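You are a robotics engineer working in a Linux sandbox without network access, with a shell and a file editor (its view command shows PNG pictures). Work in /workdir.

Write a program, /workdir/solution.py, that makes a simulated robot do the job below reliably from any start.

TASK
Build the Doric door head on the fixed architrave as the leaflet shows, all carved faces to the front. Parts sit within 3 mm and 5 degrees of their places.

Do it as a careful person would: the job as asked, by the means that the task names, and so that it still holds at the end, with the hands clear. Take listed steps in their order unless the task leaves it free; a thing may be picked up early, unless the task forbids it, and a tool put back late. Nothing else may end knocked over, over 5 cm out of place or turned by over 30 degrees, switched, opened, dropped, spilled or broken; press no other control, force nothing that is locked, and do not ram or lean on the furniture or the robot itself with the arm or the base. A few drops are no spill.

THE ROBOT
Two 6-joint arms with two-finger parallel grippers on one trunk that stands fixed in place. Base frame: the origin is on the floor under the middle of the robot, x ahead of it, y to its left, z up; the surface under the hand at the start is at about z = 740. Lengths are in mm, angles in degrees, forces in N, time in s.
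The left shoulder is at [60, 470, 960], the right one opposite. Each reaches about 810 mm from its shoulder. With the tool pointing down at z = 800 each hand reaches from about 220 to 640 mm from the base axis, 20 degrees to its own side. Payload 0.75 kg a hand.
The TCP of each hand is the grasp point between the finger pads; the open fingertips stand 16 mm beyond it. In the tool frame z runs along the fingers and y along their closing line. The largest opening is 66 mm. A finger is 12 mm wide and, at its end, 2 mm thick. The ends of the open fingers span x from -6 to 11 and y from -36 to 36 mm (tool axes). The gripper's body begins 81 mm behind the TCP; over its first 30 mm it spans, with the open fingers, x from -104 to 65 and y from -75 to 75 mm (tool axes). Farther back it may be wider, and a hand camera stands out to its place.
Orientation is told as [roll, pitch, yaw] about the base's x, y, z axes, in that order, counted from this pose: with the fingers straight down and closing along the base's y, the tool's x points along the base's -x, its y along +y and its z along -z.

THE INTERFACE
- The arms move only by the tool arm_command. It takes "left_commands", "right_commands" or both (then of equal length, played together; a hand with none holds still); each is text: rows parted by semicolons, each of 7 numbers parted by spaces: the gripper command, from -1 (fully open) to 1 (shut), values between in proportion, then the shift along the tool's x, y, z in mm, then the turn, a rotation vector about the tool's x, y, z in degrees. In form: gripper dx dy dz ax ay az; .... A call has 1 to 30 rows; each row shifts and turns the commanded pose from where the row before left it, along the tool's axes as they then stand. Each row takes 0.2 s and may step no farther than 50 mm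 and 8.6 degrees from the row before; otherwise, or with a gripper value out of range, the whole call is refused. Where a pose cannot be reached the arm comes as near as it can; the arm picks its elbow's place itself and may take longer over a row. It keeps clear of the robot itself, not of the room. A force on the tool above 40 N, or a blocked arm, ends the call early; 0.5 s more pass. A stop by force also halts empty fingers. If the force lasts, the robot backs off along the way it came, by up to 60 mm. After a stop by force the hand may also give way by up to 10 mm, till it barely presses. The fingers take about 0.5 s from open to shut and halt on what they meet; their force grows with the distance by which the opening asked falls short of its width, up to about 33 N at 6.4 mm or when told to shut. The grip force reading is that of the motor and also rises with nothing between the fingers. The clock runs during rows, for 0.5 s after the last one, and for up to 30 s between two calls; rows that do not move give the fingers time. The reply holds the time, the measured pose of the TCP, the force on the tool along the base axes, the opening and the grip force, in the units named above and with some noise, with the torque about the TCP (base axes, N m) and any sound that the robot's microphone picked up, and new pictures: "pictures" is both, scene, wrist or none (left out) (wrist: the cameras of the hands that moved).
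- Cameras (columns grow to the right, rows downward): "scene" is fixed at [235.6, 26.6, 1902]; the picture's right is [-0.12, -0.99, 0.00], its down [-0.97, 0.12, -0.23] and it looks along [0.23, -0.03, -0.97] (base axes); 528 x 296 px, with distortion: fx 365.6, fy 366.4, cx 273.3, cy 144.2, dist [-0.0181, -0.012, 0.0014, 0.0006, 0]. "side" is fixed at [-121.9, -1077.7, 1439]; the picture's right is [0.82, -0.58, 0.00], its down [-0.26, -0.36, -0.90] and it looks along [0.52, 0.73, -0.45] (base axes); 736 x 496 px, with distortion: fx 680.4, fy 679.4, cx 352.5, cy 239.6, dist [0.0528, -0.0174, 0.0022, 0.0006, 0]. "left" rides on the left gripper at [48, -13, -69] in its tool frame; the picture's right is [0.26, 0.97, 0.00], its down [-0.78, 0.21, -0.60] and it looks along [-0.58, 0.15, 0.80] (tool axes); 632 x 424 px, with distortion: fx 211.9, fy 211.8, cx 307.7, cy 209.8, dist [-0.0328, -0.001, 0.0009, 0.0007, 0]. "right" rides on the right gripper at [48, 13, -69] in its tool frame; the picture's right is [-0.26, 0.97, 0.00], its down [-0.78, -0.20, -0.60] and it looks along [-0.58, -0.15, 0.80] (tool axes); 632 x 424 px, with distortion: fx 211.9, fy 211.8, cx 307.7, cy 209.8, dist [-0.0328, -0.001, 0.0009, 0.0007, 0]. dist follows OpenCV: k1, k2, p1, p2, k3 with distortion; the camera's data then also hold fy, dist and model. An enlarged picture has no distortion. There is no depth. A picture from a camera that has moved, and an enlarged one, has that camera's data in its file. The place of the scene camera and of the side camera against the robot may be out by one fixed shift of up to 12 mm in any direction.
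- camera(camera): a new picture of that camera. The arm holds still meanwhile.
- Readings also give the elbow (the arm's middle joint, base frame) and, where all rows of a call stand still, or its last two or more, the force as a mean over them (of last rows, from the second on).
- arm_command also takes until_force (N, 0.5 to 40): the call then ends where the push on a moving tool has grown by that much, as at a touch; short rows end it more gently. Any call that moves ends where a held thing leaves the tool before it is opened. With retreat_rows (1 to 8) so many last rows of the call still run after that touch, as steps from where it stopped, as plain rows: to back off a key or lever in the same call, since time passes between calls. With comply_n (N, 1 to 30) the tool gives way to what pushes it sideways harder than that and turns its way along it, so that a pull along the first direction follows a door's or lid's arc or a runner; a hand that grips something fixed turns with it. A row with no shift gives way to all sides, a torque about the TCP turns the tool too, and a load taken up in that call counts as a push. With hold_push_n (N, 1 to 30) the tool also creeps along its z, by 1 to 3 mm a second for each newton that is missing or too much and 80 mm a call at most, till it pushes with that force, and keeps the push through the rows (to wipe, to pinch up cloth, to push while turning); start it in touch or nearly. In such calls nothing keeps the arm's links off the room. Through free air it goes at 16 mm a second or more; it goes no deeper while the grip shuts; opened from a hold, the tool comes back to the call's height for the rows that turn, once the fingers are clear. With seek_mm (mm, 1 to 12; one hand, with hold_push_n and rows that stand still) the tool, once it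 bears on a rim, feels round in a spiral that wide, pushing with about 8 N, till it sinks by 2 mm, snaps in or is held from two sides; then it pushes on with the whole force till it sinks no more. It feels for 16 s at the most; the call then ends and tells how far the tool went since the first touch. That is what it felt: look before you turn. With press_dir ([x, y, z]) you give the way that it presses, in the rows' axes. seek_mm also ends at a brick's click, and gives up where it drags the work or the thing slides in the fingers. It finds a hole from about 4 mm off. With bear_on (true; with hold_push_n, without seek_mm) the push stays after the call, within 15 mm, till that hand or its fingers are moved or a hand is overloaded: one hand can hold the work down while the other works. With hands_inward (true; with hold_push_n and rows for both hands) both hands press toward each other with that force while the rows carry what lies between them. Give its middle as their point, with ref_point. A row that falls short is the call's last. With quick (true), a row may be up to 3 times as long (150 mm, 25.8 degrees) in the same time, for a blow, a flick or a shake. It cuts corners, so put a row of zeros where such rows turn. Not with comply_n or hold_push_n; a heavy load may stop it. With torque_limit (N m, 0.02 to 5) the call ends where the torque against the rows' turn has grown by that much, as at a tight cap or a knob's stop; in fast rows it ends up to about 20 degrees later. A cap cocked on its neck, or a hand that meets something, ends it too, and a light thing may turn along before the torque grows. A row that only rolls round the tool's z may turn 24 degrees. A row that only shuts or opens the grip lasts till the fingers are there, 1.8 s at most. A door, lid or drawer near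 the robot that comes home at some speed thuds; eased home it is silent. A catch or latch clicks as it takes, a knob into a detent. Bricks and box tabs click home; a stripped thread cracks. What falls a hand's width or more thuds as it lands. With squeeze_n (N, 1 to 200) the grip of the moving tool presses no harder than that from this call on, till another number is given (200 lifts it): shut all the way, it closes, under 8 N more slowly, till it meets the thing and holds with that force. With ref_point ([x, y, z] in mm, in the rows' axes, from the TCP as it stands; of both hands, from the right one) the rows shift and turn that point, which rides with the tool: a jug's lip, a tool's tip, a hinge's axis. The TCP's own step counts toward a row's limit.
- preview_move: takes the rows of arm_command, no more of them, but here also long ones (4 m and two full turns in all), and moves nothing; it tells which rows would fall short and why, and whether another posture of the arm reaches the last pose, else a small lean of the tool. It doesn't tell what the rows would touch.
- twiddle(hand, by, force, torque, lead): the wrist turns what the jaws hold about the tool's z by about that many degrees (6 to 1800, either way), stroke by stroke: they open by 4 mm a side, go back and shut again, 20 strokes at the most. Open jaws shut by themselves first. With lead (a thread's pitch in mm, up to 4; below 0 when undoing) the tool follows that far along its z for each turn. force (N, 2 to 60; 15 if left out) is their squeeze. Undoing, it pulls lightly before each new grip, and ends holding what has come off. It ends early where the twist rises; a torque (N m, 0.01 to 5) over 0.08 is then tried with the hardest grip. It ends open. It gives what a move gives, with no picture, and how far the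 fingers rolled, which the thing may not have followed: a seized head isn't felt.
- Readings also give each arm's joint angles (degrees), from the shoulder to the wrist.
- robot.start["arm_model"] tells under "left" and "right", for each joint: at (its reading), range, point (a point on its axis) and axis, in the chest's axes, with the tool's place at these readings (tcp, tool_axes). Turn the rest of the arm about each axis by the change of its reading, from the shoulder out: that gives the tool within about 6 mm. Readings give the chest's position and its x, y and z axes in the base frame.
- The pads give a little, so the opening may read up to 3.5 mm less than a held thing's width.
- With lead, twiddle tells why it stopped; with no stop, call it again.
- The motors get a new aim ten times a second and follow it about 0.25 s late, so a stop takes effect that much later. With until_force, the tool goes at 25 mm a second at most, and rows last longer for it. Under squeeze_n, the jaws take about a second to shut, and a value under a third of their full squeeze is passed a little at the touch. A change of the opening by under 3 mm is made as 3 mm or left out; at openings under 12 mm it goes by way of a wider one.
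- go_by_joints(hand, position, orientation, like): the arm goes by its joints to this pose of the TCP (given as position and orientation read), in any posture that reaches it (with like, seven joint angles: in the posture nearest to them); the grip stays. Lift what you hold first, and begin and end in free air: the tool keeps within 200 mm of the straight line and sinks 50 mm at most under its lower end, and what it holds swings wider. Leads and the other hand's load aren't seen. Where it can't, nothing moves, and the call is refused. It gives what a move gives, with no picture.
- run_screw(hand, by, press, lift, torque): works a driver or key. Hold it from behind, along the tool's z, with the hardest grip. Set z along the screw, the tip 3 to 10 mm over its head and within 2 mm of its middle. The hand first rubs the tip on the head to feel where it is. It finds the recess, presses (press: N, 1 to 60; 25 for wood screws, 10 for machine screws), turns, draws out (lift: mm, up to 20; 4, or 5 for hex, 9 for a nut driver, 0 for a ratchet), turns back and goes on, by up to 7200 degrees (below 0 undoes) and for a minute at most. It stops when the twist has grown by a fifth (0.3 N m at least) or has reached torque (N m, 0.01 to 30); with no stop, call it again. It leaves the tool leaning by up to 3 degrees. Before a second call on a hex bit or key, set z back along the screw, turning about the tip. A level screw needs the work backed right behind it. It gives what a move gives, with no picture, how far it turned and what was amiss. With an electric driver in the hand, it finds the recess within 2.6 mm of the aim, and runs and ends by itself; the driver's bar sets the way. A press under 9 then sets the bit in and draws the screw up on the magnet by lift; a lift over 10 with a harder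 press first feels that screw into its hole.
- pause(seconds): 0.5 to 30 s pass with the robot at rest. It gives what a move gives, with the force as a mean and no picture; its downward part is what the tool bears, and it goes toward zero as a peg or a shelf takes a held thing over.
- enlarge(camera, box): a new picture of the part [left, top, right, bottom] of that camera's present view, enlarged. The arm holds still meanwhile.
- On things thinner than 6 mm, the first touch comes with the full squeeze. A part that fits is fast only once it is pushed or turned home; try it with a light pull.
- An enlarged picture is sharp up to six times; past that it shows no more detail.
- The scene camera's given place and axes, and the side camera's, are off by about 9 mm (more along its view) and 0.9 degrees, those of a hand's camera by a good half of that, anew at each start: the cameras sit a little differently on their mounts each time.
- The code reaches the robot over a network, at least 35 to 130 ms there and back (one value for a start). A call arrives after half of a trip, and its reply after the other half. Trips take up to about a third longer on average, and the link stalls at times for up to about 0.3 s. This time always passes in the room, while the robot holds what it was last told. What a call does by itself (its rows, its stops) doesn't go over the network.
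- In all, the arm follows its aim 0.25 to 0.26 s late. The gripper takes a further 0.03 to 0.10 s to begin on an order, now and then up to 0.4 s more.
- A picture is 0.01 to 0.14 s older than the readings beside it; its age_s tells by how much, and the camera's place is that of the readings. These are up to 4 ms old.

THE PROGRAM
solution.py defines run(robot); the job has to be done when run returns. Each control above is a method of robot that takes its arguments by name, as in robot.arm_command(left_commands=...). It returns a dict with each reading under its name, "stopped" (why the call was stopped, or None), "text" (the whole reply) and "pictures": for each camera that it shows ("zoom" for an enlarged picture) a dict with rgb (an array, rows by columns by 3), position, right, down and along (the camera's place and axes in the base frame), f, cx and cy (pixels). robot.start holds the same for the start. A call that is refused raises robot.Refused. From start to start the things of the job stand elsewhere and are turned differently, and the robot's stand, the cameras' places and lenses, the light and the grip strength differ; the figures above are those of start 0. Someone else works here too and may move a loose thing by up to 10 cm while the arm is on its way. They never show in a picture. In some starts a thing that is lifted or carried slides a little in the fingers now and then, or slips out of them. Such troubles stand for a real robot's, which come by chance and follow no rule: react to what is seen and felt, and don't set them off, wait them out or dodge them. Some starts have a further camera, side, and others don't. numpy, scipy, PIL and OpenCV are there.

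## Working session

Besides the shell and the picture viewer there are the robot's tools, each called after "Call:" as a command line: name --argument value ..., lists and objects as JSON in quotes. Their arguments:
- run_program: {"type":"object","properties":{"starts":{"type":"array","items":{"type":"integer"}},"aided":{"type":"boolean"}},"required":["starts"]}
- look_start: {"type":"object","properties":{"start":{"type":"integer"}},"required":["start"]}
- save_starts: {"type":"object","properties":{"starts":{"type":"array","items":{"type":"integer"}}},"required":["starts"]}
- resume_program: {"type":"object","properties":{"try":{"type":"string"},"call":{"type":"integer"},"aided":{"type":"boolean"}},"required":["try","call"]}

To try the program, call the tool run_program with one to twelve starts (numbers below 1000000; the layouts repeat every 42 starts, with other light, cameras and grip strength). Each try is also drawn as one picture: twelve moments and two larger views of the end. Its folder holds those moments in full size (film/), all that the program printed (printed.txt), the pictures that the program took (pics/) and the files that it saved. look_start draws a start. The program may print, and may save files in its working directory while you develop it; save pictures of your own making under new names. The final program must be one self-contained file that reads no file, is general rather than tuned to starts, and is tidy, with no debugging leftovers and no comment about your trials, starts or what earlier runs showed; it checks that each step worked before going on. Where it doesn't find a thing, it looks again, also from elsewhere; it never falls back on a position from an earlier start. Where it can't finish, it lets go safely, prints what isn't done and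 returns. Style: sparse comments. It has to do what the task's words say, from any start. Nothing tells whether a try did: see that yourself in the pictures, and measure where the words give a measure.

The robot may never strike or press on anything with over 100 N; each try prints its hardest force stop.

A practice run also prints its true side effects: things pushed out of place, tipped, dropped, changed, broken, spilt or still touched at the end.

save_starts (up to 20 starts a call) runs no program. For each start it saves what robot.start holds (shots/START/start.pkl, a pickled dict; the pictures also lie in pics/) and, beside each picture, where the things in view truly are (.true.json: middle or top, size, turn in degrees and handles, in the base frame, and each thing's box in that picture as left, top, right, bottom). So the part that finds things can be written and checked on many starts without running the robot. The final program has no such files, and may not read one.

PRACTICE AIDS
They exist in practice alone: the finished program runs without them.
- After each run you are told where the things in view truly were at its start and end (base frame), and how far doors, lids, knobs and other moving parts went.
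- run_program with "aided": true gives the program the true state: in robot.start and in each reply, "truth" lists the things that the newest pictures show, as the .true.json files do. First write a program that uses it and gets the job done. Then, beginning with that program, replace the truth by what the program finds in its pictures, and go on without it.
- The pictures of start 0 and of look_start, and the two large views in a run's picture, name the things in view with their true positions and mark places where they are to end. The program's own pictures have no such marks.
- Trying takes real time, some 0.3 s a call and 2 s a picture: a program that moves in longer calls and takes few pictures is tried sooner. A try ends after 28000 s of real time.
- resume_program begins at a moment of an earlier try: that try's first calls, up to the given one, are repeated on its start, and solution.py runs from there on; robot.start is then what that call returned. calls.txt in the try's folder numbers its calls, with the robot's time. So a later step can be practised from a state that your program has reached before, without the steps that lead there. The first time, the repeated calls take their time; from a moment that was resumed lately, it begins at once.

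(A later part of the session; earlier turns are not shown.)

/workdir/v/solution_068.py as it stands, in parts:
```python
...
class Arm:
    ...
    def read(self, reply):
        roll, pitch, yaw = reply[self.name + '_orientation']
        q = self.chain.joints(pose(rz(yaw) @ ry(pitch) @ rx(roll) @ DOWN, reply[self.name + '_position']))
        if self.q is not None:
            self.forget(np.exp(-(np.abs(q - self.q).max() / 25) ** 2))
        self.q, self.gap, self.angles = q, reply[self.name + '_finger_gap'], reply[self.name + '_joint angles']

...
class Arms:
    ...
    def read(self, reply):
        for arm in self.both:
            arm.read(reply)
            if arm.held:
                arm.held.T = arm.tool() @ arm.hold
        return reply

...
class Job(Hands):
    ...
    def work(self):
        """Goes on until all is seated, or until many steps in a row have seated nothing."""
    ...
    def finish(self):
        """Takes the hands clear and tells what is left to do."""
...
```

View /workdir/v/a.png

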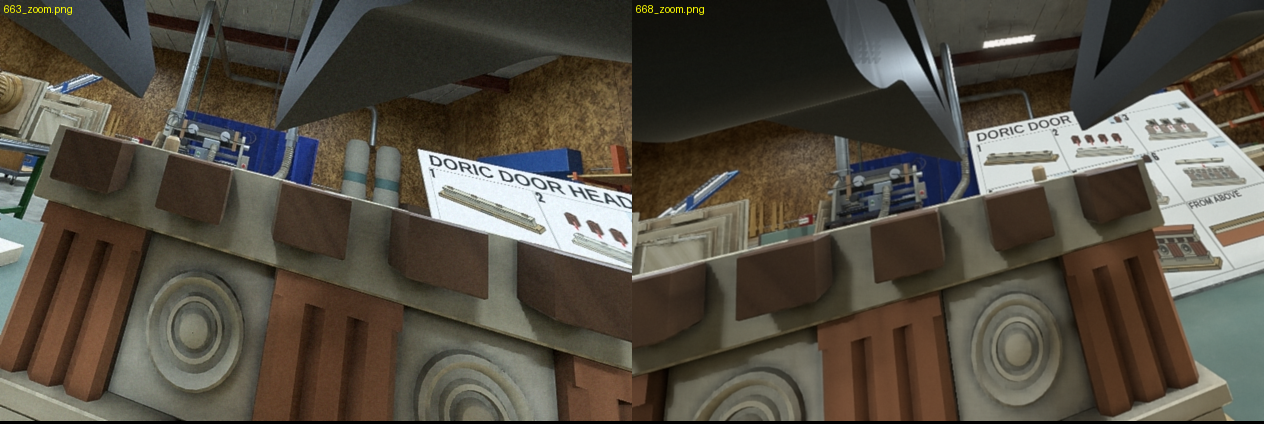

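View /workdir/v/last0.png

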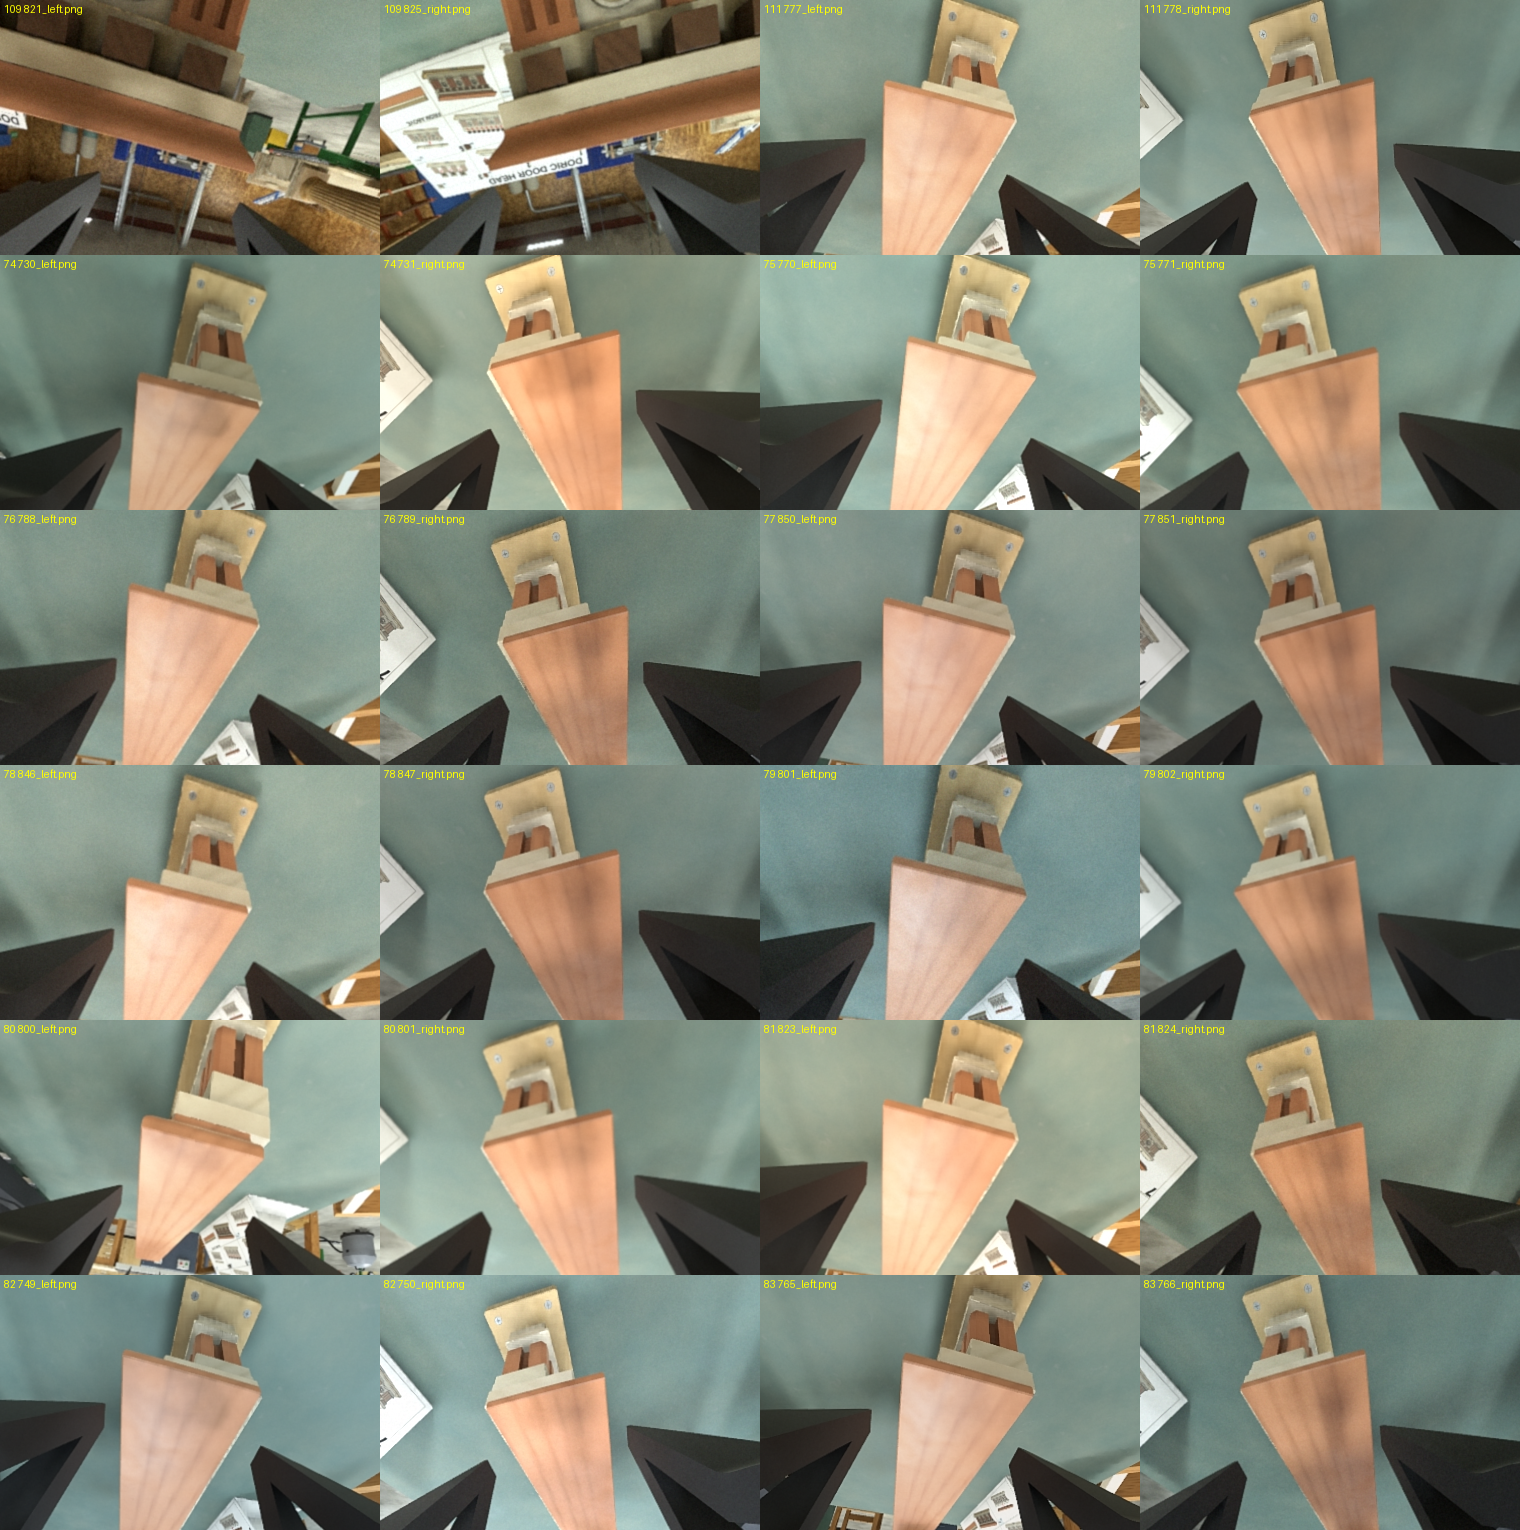

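```bash
cd /workdir && cmp solution.py v/solution_068.py && tail -2 runs/068_start109/calls.txt && cat > dev/truth_top.py <<'E'
import numpy as np, cv2
def run(robot):
    d = robot.camera(camera='scene')['pictures']['scene']
    R = np.array([d['right'], d['down'], d['along']])
    seen = {}
    for y in (-340, -240, 100, 200):
        q = R @ (np.array([540, y, 943.0]) - d['position'])
        u, v = q[0] / q[2] * d['f'] + d['cx'], q[1] / q[2] * d['f'] + d['cy']
        r = robot.enlarge(camera='scene', box=[int(u - 16), int(v - 10), int(u + 16), int(v + 10)])
        t = r.get('truth')
        t = t if isinstance(t, list) else sum([x if isinstance(x, list) else [x] for x in t.values()], []) if t else []
        for thing in t:
            s = str(thing)
            if 'triglyph' not in s and 'dovetailed' not in s and 'rosette' not in s:
                seen.setdefault(s[:40], s[:330])
    for s in seen.values():
        print(s)
E
cp dev/truth_top.py solution.py
```

```text
782 1195.7 s arm_command
783 1201.7 s arm_command
```

Call:
resume_program --try "068_start109" --call 783 --aided true

```text
start 109: the program ran to its end; ended at 1202 s after 5 calls; force stops 0; side effects: none; picture: runs/069_start109/film.png
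truly, at the start (base frame, mm): grooved triglyph middle [353.0, -392.0, 779.0], turned -123.0 degrees; grooved triglyph middle [349.0, -516.0, 779.0], turned -93.0 degrees; grooved triglyph middle [579.0, -409.0, 779.0], turned -57.0 degrees; grooved triglyph middle [504.0, -493.0, 779.0], turned -44.0 degrees; rosette panel middle [694.0, -324.0, 773.0], turned -105.0 degrees; rosette panel middle [622.0, -565.0, 773.0], turned -111.0 degrees; rosette panel middle [693.0, -460.0, 773.0], turned -122.0 degrees; slotted dentil band middle [633.0, 167.0, 762.0], turned 4.0 degrees; dovetailed dentil middle [453.0, 96.0, 751.0], turned -60.0 degrees; dovetailed dentil middle [477.0, 17.0, 751.0], turned -103.0 degrees; dovetailed dentil middle [386.0, -72.0, 751.0], turned -101.0 degrees; dovetailed dentil middle [455.0, -96.0, 751.0], turned -111.0 degrees; dovetailed dentil middle [465.0, -152.0, 751.0], turned -78.0 degrees; dovetailed dentil middle [409.0, -197.0, 751.0], turned -82.0 degrees; dovetailed dentil middle [408.0, -255.0, 751.0], turned -108.0 degrees; dovetailed dentil middle [477.0, -303.0, 751.0], turned -65.0 degrees
truly, at the end (base frame, mm): grooved triglyph middle [570.0, -291.0, 837.0], turned -90.0 degrees; grooved triglyph middle [570.0, 51.0, 837.0], turned -90.0 degrees; grooved triglyph middle [570.0, -177.0, 837.0], turned -90.0 degrees; grooved triglyph middle [570.0, -63.0, 837.0], turned -90.0 degrees; rosette panel middle [570.0, -121.0, 831.0], turned -90.0 degrees; rosette panel middle [570.0, -6.0, 831.0], turned -90.0 degrees; rosette panel middle [570.0, -234.0, 831.0], turned -90.0 degrees; slotted dentil band middle [569.0, -121.0, 886.0], turned -90.0 degrees; dovetailed dentil middle [543.0, -46.0, 888.0], turned -90.0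 degrees; dovetailed dentil middle [543.0, 54.0, 888.0], turned -90.0 degrees; dovetailed dentil middle [543.0, 4.0, 888.0], turned -90.0 degrees; dovetailed dentil middle [543.0, -196.0, 888.0], turned -90.0 degrees; dovetailed dentil middle [543.0, -96.0, 888.0], turned -90.0 degrees; dovetailed dentil middle [543.0, -246.0, 888.0], turned -90.0 degrees; dovetailed dentil middle [543.0, -296.0, 888.0], turned -90.0 degrees; dovetailed dentil middle [543.0, -146.0, 888.0], turned -90.0 degrees
{'name': 'slotted dentil band', 'centre': [569.0, -121.0, 886.0], 'size': [410.0, 42.0, 45.0], 'yaw': -90.0, 'tilt': 0, 'foot_top_z': [864.0, 909.0]}
```

```bash
cd /workdir && cat > solution.py <<'E'
import numpy as np, cv2
def names(r):
    t = r.get('truth')
    return type(t).__name__, len(t), sorted({x['name'] for x in t}), [x for x in t if 'coron' in x['name'] or 'crown' in x['name'] or 'cyma' in x['name']]
def run(robot):
    for cam in ('scene', 'left', 'right', 'side'):
        try:
            print(cam, names(robot.camera(camera=cam)))
        except robot.Refused as e:
            print(cam, 'refused')
    d = robot.camera(camera='scene')['pictures']['scene']
    R = np.array([d['right'], d['down'], d['along']])
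    for y in (-345, -120):
        q = R @ (np.array([520, y, 943.0]) - d['position'])
        u, v = q[0] / q[2] * d['f'] + d['cx'], q[1] / q[2] * d['f'] + d['cy']
        print(y, names(robot.enlarge(camera='scene', box=[int(u - 16), int(v - 10), int(u + 16), int(v + 10)])))
E
grep -l -i -E "corona|crown|cyma" shots/*/pics/*.true.json | head -5; grep -h -o '"name": "[^"]*"' shots/*/pics/*.true.json | sort | uniq -c
```

```text
   4480 "name": "dovetailed dentil"
   2240 "name": "grooved triglyph"
   1680 "name": "rosette panel"
    560 "name": "slotted dentil band"
```

Call:
resume_program --try "068_start109" --call 783 --aided true

```text
start 109: the program ran to its end; ended at 1202 s after 7 calls; force stops 0; side effects: none; picture: runs/070_start109/film.png
truly, at the start (base frame, mm): grooved triglyph middle [353.0, -392.0, 779.0], turned -123.0 degrees; grooved triglyph middle [349.0, -516.0, 779.0], turned -93.0 degrees; grooved triglyph middle [579.0, -409.0, 779.0], turned -57.0 degrees; grooved triglyph middle [504.0, -493.0, 779.0], turned -44.0 degrees; rosette panel middle [694.0, -324.0, 773.0], turned -105.0 degrees; rosette panel middle [622.0, -565.0, 773.0], turned -111.0 degrees; rosette panel middle [693.0, -460.0, 773.0], turned -122.0 degrees; slotted dentil band middle [633.0, 167.0, 762.0], turned 4.0 degrees; dovetailed dentil middle [453.0, 96.0, 751.0], turned -60.0 degrees; dovetailed dentil middle [477.0, 17.0, 751.0], turned -103.0 degrees; dovetailed dentil middle [386.0, -72.0, 751.0], turned -101.0 degrees; dovetailed dentil middle [455.0, -96.0, 751.0], turned -111.0 degrees; dovetailed dentil middle [465.0, -152.0, 751.0], turned -78.0 degrees; dovetailed dentil middle [409.0, -197.0, 751.0], turned -82.0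 degrees; dovetailed dentil middle [408.0, -255.0, 751.0], turned -108.0 degrees; dovetailed dentil middle [477.0, -303.0, 751.0], turned -65.0 degrees
truly, at the end (base frame, mm): grooved triglyph middle [570.0, -291.0, 837.0], turned -90.0 degrees; grooved triglyph middle [570.0, 51.0, 837.0], turned -90.0 degrees; grooved triglyph middle [570.0, -177.0, 837.0], turned -90.0 degrees; grooved triglyph middle [570.0, -63.0, 837.0], turned -90.0 degrees; rosette panel middle [570.0, -121.0, 831.0], turned -90.0 degrees; rosette panel middle [570.0, -6.0, 831.0], turned -90.0 degrees; rosette panel middle [570.0, -234.0, 831.0], turned -90.0 degrees; slotted dentil band middle [569.0, -121.0, 886.0], turned -90.0 degrees; dovetailed dentil middle [543.0, -46.0, 888.0], turned -90.0 degrees; dovetailed dentil middle [543.0, 54.0, 888.0], turned -90.0 degrees; dovetailed dentil middle [543.0, 4.0, 888.0], turned -90.0 degrees; dovetailed dentil middle [543.0, -196.0, 888.0], turned -90.0 degrees; dovetailed dentil middle [543.0, -96.0, 888.0], turned -90.0 degrees; dovetailed dentil middle [543.0, -246.0, 888.0], turned -90.0 degrees; dovetailed dentil middle [543.0, -296.0, 888.0], turned -90.0 degrees; dovetailed dentil middle [543.0, -146.0, 888.0], turned -90.0 degrees
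scene ('list', 16, ['crown molding', 'dovetailed dentil', 'flat corona board', 'grooved triglyph', 'rosette panel', 'slotted dentil band'], [{'name': 'flat corona board', 'centre': [556.0, -121.0, 913.0], 'size': [426.0, 58.0, 27.0], 'yaw': -90.0, 'tilt': 0, 'foot_top_z': [900.0, 927.0]}, {'name': 'crown molding', 'centre': [542.0, -122.0, 931.0], 'size': [454.0, 58.0, 26.0], 'yaw': -90.0, 'tilt': 0, 'foot_top_z': [918.0, 944.0]}])
left ('list', 16, ['crown molding', 'dovetailed dentil', 'flat corona board', 'grooved triglyph', 'rosette panel', 'slotted dentil band'], [{'name': 'flat corona board', 'centre': [556.0, -121.0, 913.0], 'size': [426.0, 58.0, 27.0], 'yaw': -90.0, 'tilt': 0, 'foot_top_z': [900.0, 927.0]}, {'name': 'crown molding', 'centre': [542.0, -122.0, 931.0], 'size': [454.0, 58.0, 26.0], 'yaw': -90.0, 'tilt': 0, 'foot_top_z': [918.0, 944.0]}])
right ('list', 16, ['crown molding', 'dovetailed dentil', 'flat corona board', 'grooved triglyph', 'rosette panel', 'slotted dentil band'], [{'name': 'flat corona board', 'centre': [556.0, -121.0, 913.0], 'size': [426.0, 58.0, 27.0], 'yaw': -90.0, 'tilt': 0, 'foot_top_z': [900.0, 927.0]}, {'name': 'crown molding', 'centre': [542.0, -122.0, 931.0], 'size': [454.0, 58.0, 26.0], 'yaw': -90.0, 'tilt': 0, 'foot_top_z': [918.0, 944.0]}])
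side ('list', 16, ['dovetailed dentil', 'grooved triglyph', 'rosette panel', 'slotted dentil band'], [])
-345 ('list', 16, ['dovetailed dentil', 'grooved triglyph', 'rosette panel', 'slotted dentil band'], [])
-120 ('list', 16, ['dovetailed dentil', 'grooved triglyph', 'rosette panel', 'slotted dentil band'], [])
```

```bash
cd /workdir && cat > dev/logtail.py <<'E'


class Logged:
    """practice only: writes down where the boards truly are; the job itself never sees it"""
    def __init__(self, robot):
        self.r, self.start, self.Refused, self.last, self.n, self.f = robot, robot.start, robot.Refused, {}, 0, open('boards.txt', 'w')

    def __getattr__(self, name):
        def call(**k):
            reply = getattr(self.r, name)(**k)
            self.n += 1
            for t in reply.get('truth') or []:
                if t['name'] in ('slotted dentil band', 'flat corona board', 'crown molding') or t['name'] == 'grooved triglyph':
                    key = t['name'] if t['name'] != 'grooved triglyph' else 'tri%d' % round(t['centre'][1] / 114 + 0.3)
                    if t['centre'][2] > 830 and abs(t['centre'][0] - 555) < 20 and self.last.get(key) != t['centre']:
                        self.last[key] = t['centre']
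                        print(self.n, key, t['centre'], t['yaw'], t['tilt'], file=self.f, flush=True)
            return reply
        return call


def run(robot):
    robot = Logged(robot)
    job = Job(robot)
    job.work()
    job.finish()
    robot.camera(camera='scene')
E
cat v/solution_068.py dev/logtail.py > solution.py && python -c "import ast;ast.parse(open('solution.py').read())"
```

```text
(no output)
```

Call:
run_program --starts '[112,113,114,115,126,128,129,130,131,132]' --aided true

```text
start 112: the program ran to its end; ended at 1086 s after 720 calls; force stops 0; side effects: none; picture: runs/071_start112/film.png
truly, at the start (base frame, mm): grooved triglyph middle [349.0, -211.0, 779.0], turned -69.0 degrees; grooved triglyph middle [428.0, -358.0, 779.0], turned -85.0 degrees; grooved triglyph middle [451.0, -287.0, 779.0], turned -91.0 degrees; grooved triglyph middle [537.0, -439.0, 779.0], turned -86.0 degrees; rosette panel middle [617.0, -305.0, 773.0], turned -58.0 degrees; rosette panel middle [618.0, -476.0, 773.0], turned -91.0 degrees; rosette panel middle [705.0, -404.0, 773.0], turned -92.0 degrees; slotted dentil band middle [693.0, 248.0, 762.0], turned -4.0 degrees; dovetailed dentil middle [507.0, 124.0, 751.0], turned -95.0 degrees; dovetailed dentil middle [510.0, 23.0, 751.0], turned -72.0 degrees; dovetailed dentil middle [398.0, -14.0, 751.0], turned -104.0 degrees; dovetailed dentil middle [457.0, 73.0, 751.0], turned -53.0 degrees; dovetailed dentil middle [476.0, -35.0, 751.0], turned -103.0 degrees; dovetailed dentil middle [502.0, -128.0, 751.0], turned -100.0 degrees; dovetailed dentil middle [439.0, -128.0, 751.0], turned -105.0 degrees; dovetailed dentil middle [527.0, -275.0, 751.0], turned -107.0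 degrees
truly, at the end (base frame, mm): grooved triglyph middle [570.0, 151.0, 837.0], turned -90.0 degrees; grooved triglyph middle [570.0, 37.0, 837.0], turned -90.0 degrees; grooved triglyph middle [570.0, -191.0, 837.0], turned -90.0 degrees; grooved triglyph middle [570.0, -77.0, 837.0], turned -90.0 degrees; rosette panel middle [570.0, 93.0, 831.0], turned -90.0 degrees; rosette panel middle [570.0, -134.0, 831.0], turned -90.0 degrees; rosette panel middle [571.0, -20.0, 831.0], turned -90.0 degrees; slotted dentil band middle [569.0, -21.0, 886.0], turned -90.0 degrees; dovetailed dentil middle [543.0, 54.0, 888.0], turned -90.0 degrees; dovetailed dentil middle [543.0, -46.0, 888.0], turned -90.0 degrees; dovetailed dentil middle [543.0, 104.0, 888.0], turned -90.0 degrees; dovetailed dentil middle [543.0, 154.0, 888.0], turned -90.0 degrees; dovetailed dentil middle [543.0, 4.0, 888.0], turned -90.0 degrees; dovetailed dentil middle [543.0, -146.0, 888.0], turned -90.0 degrees; dovetailed dentil middle [543.0, -196.0, 888.0], turned -90.0 degrees; dovetailed dentil middle [543.0, -96.0, 888.0], turned -90.0 degrees
The door head is built.

start 113: the program ran to its end; ended at 1229 s after 769 calls; force stops 0; side effects: none; picture: runs/071_start113/film.png
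truly, at the start (base frame, mm): grooved triglyph middle [430.0, -303.0, 779.0], turned -53.0 degrees; grooved triglyph middle [440.0, -422.0, 779.0], turned -64.0 degrees; grooved triglyph middle [590.0, -287.0, 779.0], turned -96.0 degrees; grooved triglyph middle [524.0, -399.0, 779.0], turned -84.0 degrees; rosette panel middle [669.0, -272.0, 773.0], turned -61.0 degrees; rosette panel middle [614.0, -414.0, 773.0], turned -73.0 degrees; rosette panel middle [708.0, -399.0, 773.0], turned -58.0 degrees; slotted dentil band middle [691.0, 226.0, 762.0], turned -2.0 degrees; dovetailed dentil middle [417.0, 197.0, 751.0], turned -124.0 degrees; dovetailed dentil middle [352.0, 42.0, 751.0], turned -92.0 degrees; dovetailed dentil middle [402.0, 0.0, 751.0], turned -80.0 degrees; dovetailed dentil middle [497.0, 75.0, 751.0], turned -113.0 degrees; dovetailed dentil middle [462.0, -16.0, 751.0], turned -75.0 degrees; dovetailed dentil middle [427.0, -93.0, 751.0], turned -62.0 degrees; dovetailed dentil middle [365.0, -88.0, 751.0], turned -89.0 degrees; dovetailed dentil middle [350.0, -137.0, 751.0], turned -125.0 degrees
truly, at the end (base frame, mm): grooved triglyph middle [570.0, 151.0, 837.0], turned -90.0 degrees; grooved triglyph middle [570.0, 37.0, 837.0], turned -90.0 degrees; grooved triglyph middle [570.0, -77.0, 837.0], turned -90.0 degrees; grooved triglyph middle [570.0, -191.0, 837.0], turned -90.0 degrees; rosette panel middle [570.0, -134.0, 831.0], turned -90.0 degrees; rosette panel middle [570.0, -20.0, 831.0], turned -90.0 degrees; rosette panel middle [570.0, 94.0, 831.0], turned -90.0 degrees; slotted dentil band middle [569.0, -19.0, 886.0], turned -90.0 degrees; dovetailed dentil middle [543.0, 156.0, 888.0], turned -90.0 degrees;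 dovetailed dentil middle [543.0, 56.0, 888.0], turned -90.0 degrees; dovetailed dentil middle [543.0, 106.0, 888.0], turned -90.0 degrees; dovetailed dentil middle [543.0, 6.0, 888.0], turned -90.0 degrees; dovetailed dentil middle [543.0, -94.0, 888.0], turned -90.0 degrees; dovetailed dentil middle [543.0, -194.0, 888.0], turned -90.0 degrees; dovetailed dentil middle [543.0, -44.0, 888.0], turned -90.0 degrees; dovetailed dentil middle [543.0, -144.0, 888.0], turned -90.0 degrees
Setback: a move was stopped: stopped in row 7 (left hand): the held thing left the tool; the commanded pose is now the measured one
The door head is built.

start 114: the program ran to its end; ended at 1242 s after 787 calls; force stops 0; side effects: none; picture: runs/071_start114/film.png
truly, at the start (base frame, mm): grooved triglyph middle [483.0, -299.0, 779.0], turned -85.0 degrees; grooved triglyph middle [439.0, -381.0, 779.0], turned -61.0 degrees; grooved triglyph middle [545.0, -320.0, 779.0], turned -93.0 degrees; grooved triglyph middle [550.0, -469.0, 779.0], turned -85.0 degrees; rosette panel middle [618.0, -329.0, 773.0], turned -59.0 degrees; rosette panel middle [637.0, -465.0, 773.0], turned -73.0 degrees; rosette panel middle [714.0, -404.0, 773.0], turned -86.0 degrees; slotted dentil band middle [696.0, 228.0, 762.0], turned -7.0 degrees; dovetailed dentil middle [437.0, 196.0, 751.0], turned -97.0 degrees; dovetailed dentil middle [503.0, 75.0, 751.0], turned -95.0 degrees; dovetailed dentil middle [449.0, 114.0, 751.0], turned -108.0 degrees; dovetailed dentil middle [513.0, -97.0, 751.0], turned -93.0 degrees; dovetailed dentil middle [499.0, -18.0, 751.0], turned -106.0 degrees; dovetailed dentil middle [433.0, -86.0, 751.0], turned -73.0 degrees; dovetailed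 dentil middle [431.0, -173.0, 751.0], turned -124.0 degrees; dovetailed dentil middle [489.0, -239.0, 751.0], turned -71.0 degrees
truly, at the end (base frame, mm): grooved triglyph middle [570.0, 151.0, 837.0], turned -90.0 degrees; grooved triglyph middle [570.0, 37.0, 837.0], turned -90.0 degrees; grooved triglyph middle [570.0, -77.0, 837.0], turned -90.0 degrees; grooved triglyph middle [570.0, -191.0, 837.0], turned -90.0 degrees; rosette panel middle [570.0, 94.0, 831.0], turned -90.0 degrees; rosette panel middle [570.0, -134.0, 831.0], turned -90.0 degrees; rosette panel middle [570.0, -20.0, 831.0], turned -90.0 degrees; slotted dentil band middle [568.0, -19.0, 886.0], turned -90.0 degrees; dovetailed dentil middle [543.0, 156.0, 888.0], turned -90.0 degrees; dovetailed dentil middle [543.0, 6.0, 888.0], turned -90.0 degrees; dovetailed dentil middle [543.0, 106.0, 888.0], turned -90.0 degrees; dovetailed dentil middle [543.0, -44.0, 888.0], turned -90.0 degrees; dovetailed dentil middle [543.0, 56.0, 888.0], turned -90.0 degrees; dovetailed dentil middle [543.0, -94.0, 888.0], turned -90.0 degrees; dovetailed dentil middle [543.0, -194.0, 888.0], turned -90.0 degrees; dovetailed dentil middle [543.0, -144.0, 888.0], turned -90.0 degrees
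Setback: the panel is not where it was
The door head is built.

start 115: the program ran to its end; ended at 1171 s after 737 calls; force stops 0; side effects: none; picture: runs/071_start115/film.png
truly, at the start (base frame, mm): grooved triglyph middle [361.0, -187.0, 779.0], turned -116.0 degrees; grooved triglyph middle [447.0, -414.0, 779.0], turned -90.0 degrees; grooved triglyph middle [515.0, -327.0, 779.0], turned -113.0 degrees; grooved triglyph middle [437.0, -304.0, 779.0], turned -90.0 degrees; rosette panel middle [646.0, -232.0, 773.0], turned -83.0 degrees; rosette panel middle [618.0, -393.0, 773.0], turned -103.0 degrees; rosette panel middle [681.0, -432.0, 773.0], turned -101.0 degrees; slotted dentil band middle [735.0, 260.0, 762.0], turned -7.0 degrees; dovetailed dentil middle [314.0, 78.0, 751.0], turned -102.0 degrees; dovetailed dentil middle [364.0, 69.0, 751.0], turned -71.0 degrees; dovetailed dentil middle [460.0, 132.0, 751.0], turned -109.0 degrees; dovetailed dentil middle [508.0, -22.0, 751.0], turned -64.0 degrees; dovetailed dentil middle [448.0, -43.0, 751.0], turned -113.0 degrees; dovetailed dentil middle [389.0, -8.0, 751.0], turned -50.0 degrees; dovetailed dentil middle [474.0, -177.0, 751.0], turned -72.0 degrees; dovetailed dentil middle [449.0, -232.0, 751.0], turned -99.0 degrees
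truly, at the end (base frame, mm): grooved triglyph middle [570.0, -191.0, 837.0], turned -90.0 degrees; grooved triglyph middle [570.0, -77.0, 837.0], turned -90.0 degrees; grooved triglyph middle [570.0, 37.0, 837.0], turned -90.0 degrees; grooved triglyph middle [570.0, 151.0, 837.0], turned -90.0 degrees; rosette panel middle [570.0, 93.0, 831.0], turned -90.0 degrees; rosette panel middle [571.0, -135.0, 831.0], turned -90.0 degrees; rosette panel middle [571.0, -20.0, 831.0], turned -90.0 degrees; slotted dentil band middle [568.0, -21.0, 886.0], turned -90.0 degrees; dovetailed dentil middle [543.0, 54.0, 888.0], turned -90.0 degrees; dovetailed dentil middle [543.0, 154.0, 888.0], turned -90.0 degrees; dovetailed dentil middle [543.0, 104.0, 888.0], turned -90.0 degrees; dovetailed dentil middle [543.0, -46.0, 888.0], turned -90.0 degrees; dovetailed dentil middle [543.0, -146.0, 888.0], turned -90.0 degrees; dovetailed dentil middle [543.0, -96.0, 888.0], turned -90.0 degrees; dovetailed dentil middle [543.0, 4.0, 888.0], turned -90.0 degrees; dovetailed dentil middle [543.0, -196.0, 888.0], turned -90.0 degrees
Setback: a move was stopped: stopped in row 6 (right hand): the held thing left the tool; the commanded pose is now the measured one
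The door head is built.

start 126: the program ran to its end; ended at 1310 s after 874 calls; force stops 0; side effects: none; picture: runs/071_start126/film.png
truly, at the start (base frame, mm): grooved triglyph middle [380.0, -336.0, 779.0], turned -71.0 degrees; grooved triglyph middle [420.0, -445.0, 779.0], turned -90.0 degrees; grooved triglyph middle [492.0, -330.0, 779.0], turned -100.0 degrees; grooved triglyph middle [573.0, -412.0, 779.0], turned -114.0 degrees; rosette panel middle [695.0, -222.0, 773.0], turned -124.0 degrees; rosette panel middle [640.0, -318.0, 773.0], turned -115.0 degrees; rosette panel middle [682.0, -431.0, 773.0], turned -105.0 degrees; slotted dentil band middle [557.0, 266.0, 762.0], turned -1.0 degrees; dovetailed dentil middle [486.0, 187.0, 751.0], turned -120.0 degrees; dovetailed dentil middle [398.0, 104.0, 751.0], turned -102.0 degrees; dovetailed dentil middle [502.0, 135.0, 751.0], turned -88.0 degrees; dovetailed dentil middle [513.0, 39.0, 751.0], turned -90.0 degrees; dovetailed dentil middle [414.0, 43.0, 751.0], turned -108.0 degrees; dovetailed dentil middle [412.0, -102.0, 751.0], turned -102.0 degrees; dovetailed dentil middle [446.0, -162.0, 751.0], turned -74.0 degrees; dovetailed dentil middle [372.0, -209.0, 751.0], turned -67.0 degrees
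truly, at the end (base frame, mm): grooved triglyph middle [570.0, 151.0, 837.0], turned -90.0 degrees; grooved triglyph middle [570.0, -77.0, 837.0], turned -90.0 degrees; grooved triglyph middle [570.0, 37.0, 837.0], turned -90.0 degrees; grooved triglyph middle [570.0, -191.0, 837.0], turned -90.0 degrees; rosette panel middle [571.0, -21.0, 831.0], turned -90.0 degrees; rosette panel middle [570.0, -134.0, 831.0], turned -90.0 degrees; rosette panel middle [571.0, 94.0, 831.0], turned -90.0 degrees; slotted dentil band middle [569.0, -20.0, 886.0], turned -90.0 degrees; dovetailed dentil middle [543.0, -45.0, 888.0], turned -90.0 degrees; dovetailed dentil middle [543.0, 155.0, 888.0], turned -90.0 degrees; dovetailed dentil middle [543.0, 55.0, 888.0], turned -90.0 degrees; dovetailed dentil middle [543.0, 5.0, 888.0], turned -90.0 degrees; dovetailed dentil middle [543.0, 105.0, 888.0], turned -90.0 degrees; dovetailed dentil middle [543.0, -95.0, 888.0], turned -90.0 degrees; dovetailed dentil middle [543.0, -145.0, 888.0], turned -90.0 degrees; dovetailed dentil middle [543.0, -195.0, 888.0], turned -90.0 degrees
Setback: a move was stopped: stopped in row 7 (right hand): the held thing left the tool; the commanded pose is now the measured one
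Setback: the dentil is not seated
The door head is built.

start 128: the program ran to its end; ended at 1175 s after 742 calls; force stops 0; side effects: none; picture: runs/071_start128/film.png
truly, at the start (base frame, mm): grooved triglyph middle [333.0, -329.0, 779.0], turned -104.0 degrees; grooved triglyph middle [352.0, -435.0, 779.0], turned -135.0 degrees; grooved triglyph middle [480.0, -410.0, 779.0], turned -90.0 degrees; grooved triglyph middle [560.0, -448.0, 779.0], turned -118.0 degrees; rosette panel middle [651.0, -304.0, 773.0], turned -74.0 degrees; rosette panel middle [641.0, -504.0, 773.0], turned -101.0 degrees; rosette panel middle [705.0, -433.0, 773.0], turned -102.0 degrees; slotted dentil band middle [633.0, 167.0, 762.0], turned -1.0 degrees; dovetailed dentil middle [360.0, 70.0, 751.0], turned -84.0 degrees; dovetailed dentil middle [379.0, -29.0, 751.0], turned -103.0 degrees; dovetailed dentil middle [390.0, -87.0, 751.0], turned -72.0 degrees; dovetailed dentil middle [478.0, -97.0, 751.0], turned -84.0 degrees; dovetailed dentil middle [505.0, -144.0, 751.0], turned -79.0 degrees; dovetailed dentil middle [487.0, -217.0, 751.0], turned -97.0 degrees; dovetailed dentil middle [383.0, -238.0, 751.0], turned -76.0 degrees; dovetailed dentil middle [567.0, -373.0, 751.0], turned -61.0 degrees
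truly, at the end (base frame, mm): grooved triglyph middle [570.0, 51.0, 837.0], turned -90.0 degrees; grooved triglyph middle [570.0, -177.0, 837.0], turned -90.0 degrees; grooved triglyph middle [570.0, -291.0, 837.0], turned -90.0 degrees; grooved triglyph middle [570.0, -63.0, 837.0], turned -90.0 degrees; rosette panel middle [571.0, -234.0, 831.0], turned -90.0 degrees; rosette panel middle [571.0, -121.0, 831.0], turned -90.0 degrees; rosette panel middle [571.0, -6.0, 831.0], turned -90.0 degrees; slotted dentil band middle [569.0, -120.0, 886.0], turned -90.0 degrees; dovetailed dentil middle [544.0, 55.0, 888.0], turned -90.0 degrees; dovetailed dentil middle [544.0, 5.0, 888.0], turned -90.0 degrees; dovetailed dentil middle [544.0, -145.0, 888.0], turned -90.0 degrees; dovetailed dentil middle [544.0, -245.0, 888.0], turned -90.0 degrees; dovetailed dentil middle [544.0, -45.0, 888.0], turned -90.0 degrees; dovetailed dentil middle [544.0, -95.0, 888.0], turned -90.0 degrees; dovetailed dentil middle [544.0, -195.0, 888.0], turned -90.0 degrees; dovetailed dentil middle [544.0, -295.0, 888.0], turned -90.0 degrees
Setback: the dentil is not seated
The door head is built.

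start 129: the program ran to its end; ended at 1320 s after 894 calls; force stops 0; side effects: none; picture: runs/071_start129/film.png
truly, at the start (base frame, mm): grooved triglyph middle [448.0, -325.0, 779.0], turned -95.0 degrees; grooved triglyph middle [333.0, -416.0, 779.0], turned -134.0 degrees; grooved triglyph middle [512.0, -306.0, 779.0], turned -96.0 degrees; grooved triglyph middle [446.0, -451.0, 779.0], turned -72.0 degrees; rosette panel middle [628.0, -286.0, 773.0], turned -94.0 degrees; rosette panel middle [634.0, -461.0, 773.0], turned -57.0 degrees; rosette panel middle [699.0, -338.0, 773.0], turned -102.0 degrees; slotted dentil band middle [715.0, 215.0, 762.0], turned -14.0 degrees; dovetailed dentil middle [508.0, 103.0, 751.0], turned -77.0 degrees; dovetailed dentil middle [388.0, 3.0, 751.0], turned -94.0 degrees; dovetailed dentil middle [460.0, 106.0, 751.0], turned -101.0 degrees; dovetailed dentil middle [457.0, 26.0, 751.0], turned -117.0 degrees; dovetailed dentil middle [470.0, -44.0, 751.0], turned -101.0 degrees; dovetailed dentil middle [413.0, -104.0, 751.0], turned -81.0 degrees; dovetailed dentil middle [344.0, -91.0, 751.0], turned -116.0 degrees; dovetailed dentil middle [570.0, -268.0, 751.0], turned -120.0 degrees
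truly, at the end (base frame, mm): grooved triglyph middle [570.0, -191.0, 837.0], turned -90.0 degrees; grooved triglyph middle [570.0, -77.0, 837.0], turned -90.0 degrees; grooved triglyph middle [570.0, 37.0, 837.0], turned -90.0 degrees; grooved triglyph middle [570.0, 151.0, 837.0], turned -90.0 degrees; rosette panel middle [570.0, -20.0, 831.0], turned -90.0 degrees; rosette panel middle [570.0, 94.0, 831.0], turned -90.0 degrees; rosette panel middle [571.0, -134.0, 831.0], turned -90.0 degrees; slotted dentil band middle [569.0, -19.0, 886.0], turned -90.0 degrees; dovetailed dentil middle [543.0, 56.0, 888.0], turned -90.0 degrees; dovetailed dentil middle [544.0, -194.0, 888.0], turned -90.0 degrees; dovetailed dentil middle [543.0, 156.0, 888.0], turned -90.0 degrees; dovetailed dentil middle [543.0, 106.0, 888.0], turned -90.0 degrees; dovetailed dentil middle [543.0, -94.0, 888.0], turned -90.0 degrees; dovetailed dentil middle [543.0, -44.0, 888.0], turned -90.0 degrees; dovetailed dentil middle [544.0, -144.0, 888.0], turned -90.0 degrees; dovetailed dentil middle [543.0, 6.0, 888.0], turned -90.0 degrees
Setback: a move was stopped: stopped in row 6 (left hand): the held thing left the tool; the commanded pose is now the measured one
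Setback: a move was stopped: stopped in row 6 (right hand): the held thing left the tool; the commanded pose is now the measured one
Setback: a move was stopped: stopped in row 7 (right hand): the held thing left the tool; the commanded pose is now the measured one
The door head is built.

start 130: the program ran to its end; ended at 1149 s after 747 calls; force stops 0; side effects: none; picture: runs/071_start130/film.png
truly, at the start (base frame, mm): grooved triglyph middle [331.0, -216.0, 779.0], turned -69.0 degrees; grooved triglyph middle [477.0, -386.0, 779.0], turned -98.0 degrees; grooved triglyph middle [525.0, -282.0, 779.0], turned -82.0 degrees; grooved triglyph middle [560.0, -401.0, 779.0], turned -89.0 degrees; rosette panel middle [649.0, -235.0, 773.0], turned -65.0 degrees; rosette panel middle [624.0, -432.0, 773.0], turned -91.0 degrees; rosette panel middle [702.0, -368.0, 773.0], turned -85.0 degrees; slotted dentil band middle [722.0, 257.0, 762.0], turned -6.0 degrees; dovetailed dentil middle [508.0, 109.0, 751.0], turned -67.0 degrees; dovetailed dentil middle [363.0, 58.0, 751.0], turned -115.0 degrees; dovetailed dentil middle [456.0, 56.0, 751.0], turned -88.0 degrees; dovetailed dentil middle [508.0, 24.0, 751.0], turned -99.0 degrees; dovetailed dentil middle [448.0, -6.0, 751.0], turned -114.0 degrees; dovetailed dentil middle [471.0, -115.0, 751.0], turned -111.0 degrees; dovetailed dentil middle [404.0, -151.0, 751.0], turned -103.0 degrees; dovetailed dentil middle [444.0, -206.0, 751.0], turned -93.0 degrees
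truly, at the end (base frame, mm): grooved triglyph middle [570.0, 151.0, 837.0], turned -90.0 degrees; grooved triglyph middle [570.0, -77.0, 837.0], turned -90.0 degrees; grooved triglyph middle [570.0, -191.0, 837.0], turned -90.0 degrees; grooved triglyph middle [570.0, 37.0, 837.0], turned -90.0 degrees; rosette panel middle [570.0, -20.0, 831.0], turned -90.0 degrees; rosette panel middle [570.0, -134.0, 831.0], turned -90.0 degrees; rosette panel middle [570.0, 94.0, 831.0], turned -90.0 degrees; slotted dentil band middle [568.0, -20.0, 886.0], turned -90.0 degrees; dovetailed dentil middle [542.0, 55.0, 888.0], turned -90.0 degrees; dovetailed dentil middle [543.0, 155.0, 888.0], turned -90.0 degrees; dovetailed dentil middle [543.0, 106.0, 888.0], turned -90.0 degrees; dovetailed dentil middle [542.0, 5.0, 888.0], turned -90.0 degrees; dovetailed dentil middle [543.0, -94.0, 888.0], turned -90.0 degrees; dovetailed dentil middle [543.0, -45.0, 888.0], turned -90.0 degrees; dovetailed dentil middle [543.0, -195.0, 888.0], turned -90.0 degrees; dovetailed dentil middle [543.0, -145.0, 888.0], turned -90.0 degrees
Setback: the dentil is not where it was
The door head is built.

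start 131: the program ran to its end; ended at 1148 s after 746 calls; force stops 0; side effects: none; picture: runs/071_start131/film.png
truly, at the start (base frame, mm): grooved triglyph middle [395.0, -310.0, 779.0], turned -62.0 degrees; grooved triglyph middle [388.0, -447.0, 779.0], turned -122.0 degrees; grooved triglyph middle [565.0, -285.0, 779.0], turned -86.0 degrees; grooved triglyph middle [497.0, -465.0, 779.0], turned -87.0 degrees; rosette panel middle [697.0, -255.0, 773.0], turned -73.0 degrees; rosette panel middle [611.0, -461.0, 773.0], turned -105.0 degrees; rosette panel middle [630.0, -317.0, 773.0], turned -97.0 degrees; slotted dentil band middle [630.0, 257.0, 762.0], turned 3.0 degrees; dovetailed dentil middle [364.0, 154.0, 751.0], turned -101.0 degrees; dovetailed dentil middle [427.0, 140.0, 751.0], turned -80.0 degrees; dovetailed dentil middle [385.0, -35.0, 751.0], turned -74.0 degrees; dovetailed dentil middle [512.0, 108.0, 751.0], turned -109.0 degrees; dovetailed dentil middle [466.0, 12.0, 751.0], turned -117.0 degrees; dovetailed dentil middle [449.0, -77.0, 751.0], turned -71.0 degrees; dovetailed dentil middle [507.0, -241.0, 751.0], turned -96.0 degrees; dovetailed dentil middle [380.0, -101.0, 751.0], turned -104.0 degrees
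truly, at the end (base frame, mm): grooved triglyph middle [570.0, 151.0, 837.0], turned -90.0 degrees; grooved triglyph middle [570.0, -77.0, 837.0], turned -90.0 degrees; grooved triglyph middle [570.0, -191.0, 837.0], turned -90.0 degrees; grooved triglyph middle [570.0, 37.0, 837.0], turned -90.0 degrees; rosette panel middle [570.0, 94.0, 831.0], turned -90.0 degrees; rosette panel middle [570.0, -21.0, 831.0], turned -90.0 degrees; rosette panel middle [570.0, -134.0, 831.0], turned -90.0 degrees; slotted dentil band middle [568.0, -21.0, 886.0], turned -90.0 degrees; dovetailed dentil middle [543.0, 154.0, 888.0], turned -90.0 degrees; dovetailed dentil middle [542.0, 4.0, 888.0], turned -90.0 degrees; dovetailed dentil middle [543.0, -146.0, 888.0], turned -90.0 degrees; dovetailed dentil middle [543.0, 54.0, 888.0], turned -90.0 degrees; dovetailed dentil middle [543.0, 104.0, 888.0], turned -90.0 degrees; dovetailed dentil middle [543.0, -196.0, 888.0], turned -90.0 degrees; dovetailed dentil middle [543.0, -46.0, 888.0], turned -90.0 degrees; dovetailed dentil middle [543.0, -96.0, 888.0], turned -90.0 degrees
The door head is built.

start 132: the program ran to its end; ended at 1206 s after 774 calls; force stops 0; side effects: none; picture: runs/071_start132/film.png
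truly, at the start (base frame, mm): grooved triglyph middle [460.0, -316.0, 779.0], turned -93.0 degrees; grooved triglyph middle [339.0, -333.0, 779.0], turned -96.0 degrees; grooved triglyph middle [550.0, -315.0, 779.0], turned -78.0 degrees; grooved triglyph middle [569.0, -457.0, 779.0], turned -78.0 degrees; rosette panel middle [611.0, -297.0, 773.0], turned -95.0 degrees; rosette panel middle [637.0, -438.0, 773.0], turned -98.0 degrees; rosette panel middle [707.0, -412.0, 773.0], turned -104.0 degrees; slotted dentil band middle [719.0, 235.0, 762.0], turned 0.0 degrees; dovetailed dentil middle [402.0, 138.0, 751.0], turned -89.0 degrees; dovetailed dentil middle [508.0, 55.0, 751.0], turned -103.0 degrees; dovetailed dentil middle [450.0, 126.0, 751.0], turned -74.0 degrees; dovetailed dentil middle [406.0, -59.0, 751.0], turned -81.0 degrees; dovetailed dentil middle [496.0, -30.0, 751.0], turned -115.0 degrees; dovetailed dentil middle [439.0, -118.0, 751.0], turned -71.0 degrees; dovetailed dentil middle [379.0, -139.0, 751.0], turned -108.0 degrees; dovetailed dentil middle [496.0, -153.0, 751.0], turned -112.0 degrees
truly, at the end (base frame, mm): grooved triglyph middle [570.0, 37.0, 837.0], turned -90.0 degrees; grooved triglyph middle [570.0, -77.0, 837.0], turned -90.0 degrees; grooved triglyph middle [570.0, 151.0, 837.0], turned -90.0 degrees; grooved triglyph middle [570.0, -191.0, 837.0], turned -90.0 degrees; rosette panel middle [570.0, -134.0, 831.0], turned -90.0 degrees; rosette panel middle [570.0, -20.0, 831.0], turned -90.0 degrees; rosette panel middle [571.0, 94.0, 831.0], turned -90.0 degrees; slotted dentil band middle [569.0, -21.0, 886.0], turned -90.0 degrees; dovetailed dentil middle [544.0, 104.0, 888.0], turned -90.0 degrees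; dovetailed dentil middle [543.0, 55.0, 888.0], turned -90.0 degrees; dovetailed dentil middle [544.0, 154.0, 888.0], turned -90.0 degrees; dovetailed dentil middle [543.0, -146.0, 888.0], turned -90.0 degrees; dovetailed dentil middle [543.0, 5.0, 888.0], turned -90.0 degrees; dovetailed dentil middle [543.0, -195.0, 888.0], turned -90.0 degrees; dovetailed dentil middle [543.0, -95.0, 888.0], turned -90.0 degrees; dovetailed dentil middle [543.0, -45.0, 888.0], turned -90.0 degrees
Setback: the triglyph is not where it was
The door head is built.
```

```bash
cd /workdir && cp v/solution_068.py solution.py && for r in runs/071_*; do echo "== $r"; grep -v tri $r/boards.txt | sed -E 's/slotted dentil |flat | board| molding//g; s/\.0//g; s/ -90 0$//' | awk '{k=$2; n[k]++; l[k]=l[k] " | " $0} END{for(k in l){m=split(l[k],a," \\| "); s=""; for(i=(m>4?m-3:2);i<=m;i++) s=s " | " a[i]; print s}}' | cut -c1-200; done
```

```text
== runs/071_start112
 | 697 band [569, -21, 887] | 699 band [568, -21, 887] -90 1 | 704 band [569, -21, 887] | 710 band [569, -21, 886]
== runs/071_start113
 | 694 band [569, -19, 887] | 695 band [569, -19, 886] | 748 band [568, -19, 887] | 759 band [569, -19, 886]
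== runs/071_start114
 | 698 band [568, -19, 887] -90 1 | 700 band [569, -19, 887] | 703 band [568, -19, 887] | 705 band [568, -19, 886]
== runs/071_start115
 | 662 corona [557, -20, 913] | 708 corona [556, -20, 914] | 721 corona [556, -20, 913]
 | 647 band [568, -21, 887] | 652 band [568, -21, 886] | 708 band [568, -21, 887] | 715 band [568, -21, 886]
== runs/071_start126
 | 781 band [568, -20, 887] -90 1 | 794 band [569, -20, 886] | 849 band [568, -20, 887] | 858 band [569, -20, 886]
== runs/071_start128
 | 658 band [570, -120, 887] | 659 band [570, -120, 886] | 660 band [570, -120, 887] | 666 band [569, -120, 886]
== runs/071_start129
 | 679 band [569, -19, 887] | 684 band [569, -19, 886] | 689 band [569, -19, 887] | 690 band [569, -19, 886]
== runs/071_start130
 | 657 band [568, -20, 887] | 662 band [568, -20, 886] | 721 band [568, -20, 887] | 726 band [568, -20, 886]
== runs/071_start131
 | 656 band [568, -20, 887] | 671 band [568, -20, 886] | 725 band [568, -21, 887] -90 1 | 735 band [568, -21, 886]
== runs/071_start132
 | 689 band [569, -20, 886] | 694 band [569, -21, 886] | 749 band [569, -21, 887] | 763 band [569, -21, 886]
```

```bash
cd /workdir && for r in runs/067_* runs/068_* runs/071_*; do if ls $r/pics | grep -q side; then s=side; else s=NONE; fi; echo -n "${r##*/}:$s "; done; echo; ls runs/068_start74/pics | head -5; for d in shots/*; do if ls $d/pics | grep -q side; then :; else echo -n "${d##*/} "; fi; done
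```

```text
067_start32:side 067_start33:side 067_start34:side 067_start35:side 067_start36:side 067_start37:side 067_start38:side 067_start39:side 067_start40:side 067_start41:side 068_start109:side 068_start111:side 068_start74:side 068_start75:side 068_start76:side 068_start77:side 068_start78:side 068_start79:side 068_start80:side 068_start81:side 068_start82:side 068_start83:side 071_start112:side 071_start113:side 071_start114:side 071_start115:side 071_start126:side 071_start128:side 071_start129:side 071_start130:side 071_start131:side 071_start132:side 
000_left.json
000_left.png
000_right.json
000_right.png
000_scene.json
```

```bash
cd /workdir && grep -c "'side'" v/solution_068.py; for r in 068_start111 068_start81 068_start80 067_start41 067_start37; do echo $r $(tail -1 runs/$r/calls.txt); done; cat > dev/truth_top.py <<'E'
def run(robot):
    for t in robot.camera(camera='scene')['truth']:
        if 'coron' in t['name'] or 'crown' in t['name']:
            print(t['name'], t['centre'], t['yaw'], t['tilt'], t['foot_top_z'])
E
cp dev/truth_top.py solution.py
```

```text
0
068_start111 740 1183.9 s arm_command
068_start81 786 1166.8 s arm_command
068_start80 762 1169.1 s arm_command
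067_start41 763 1169.8 s arm_command
067_start37 812 1329.0 s arm_command
```

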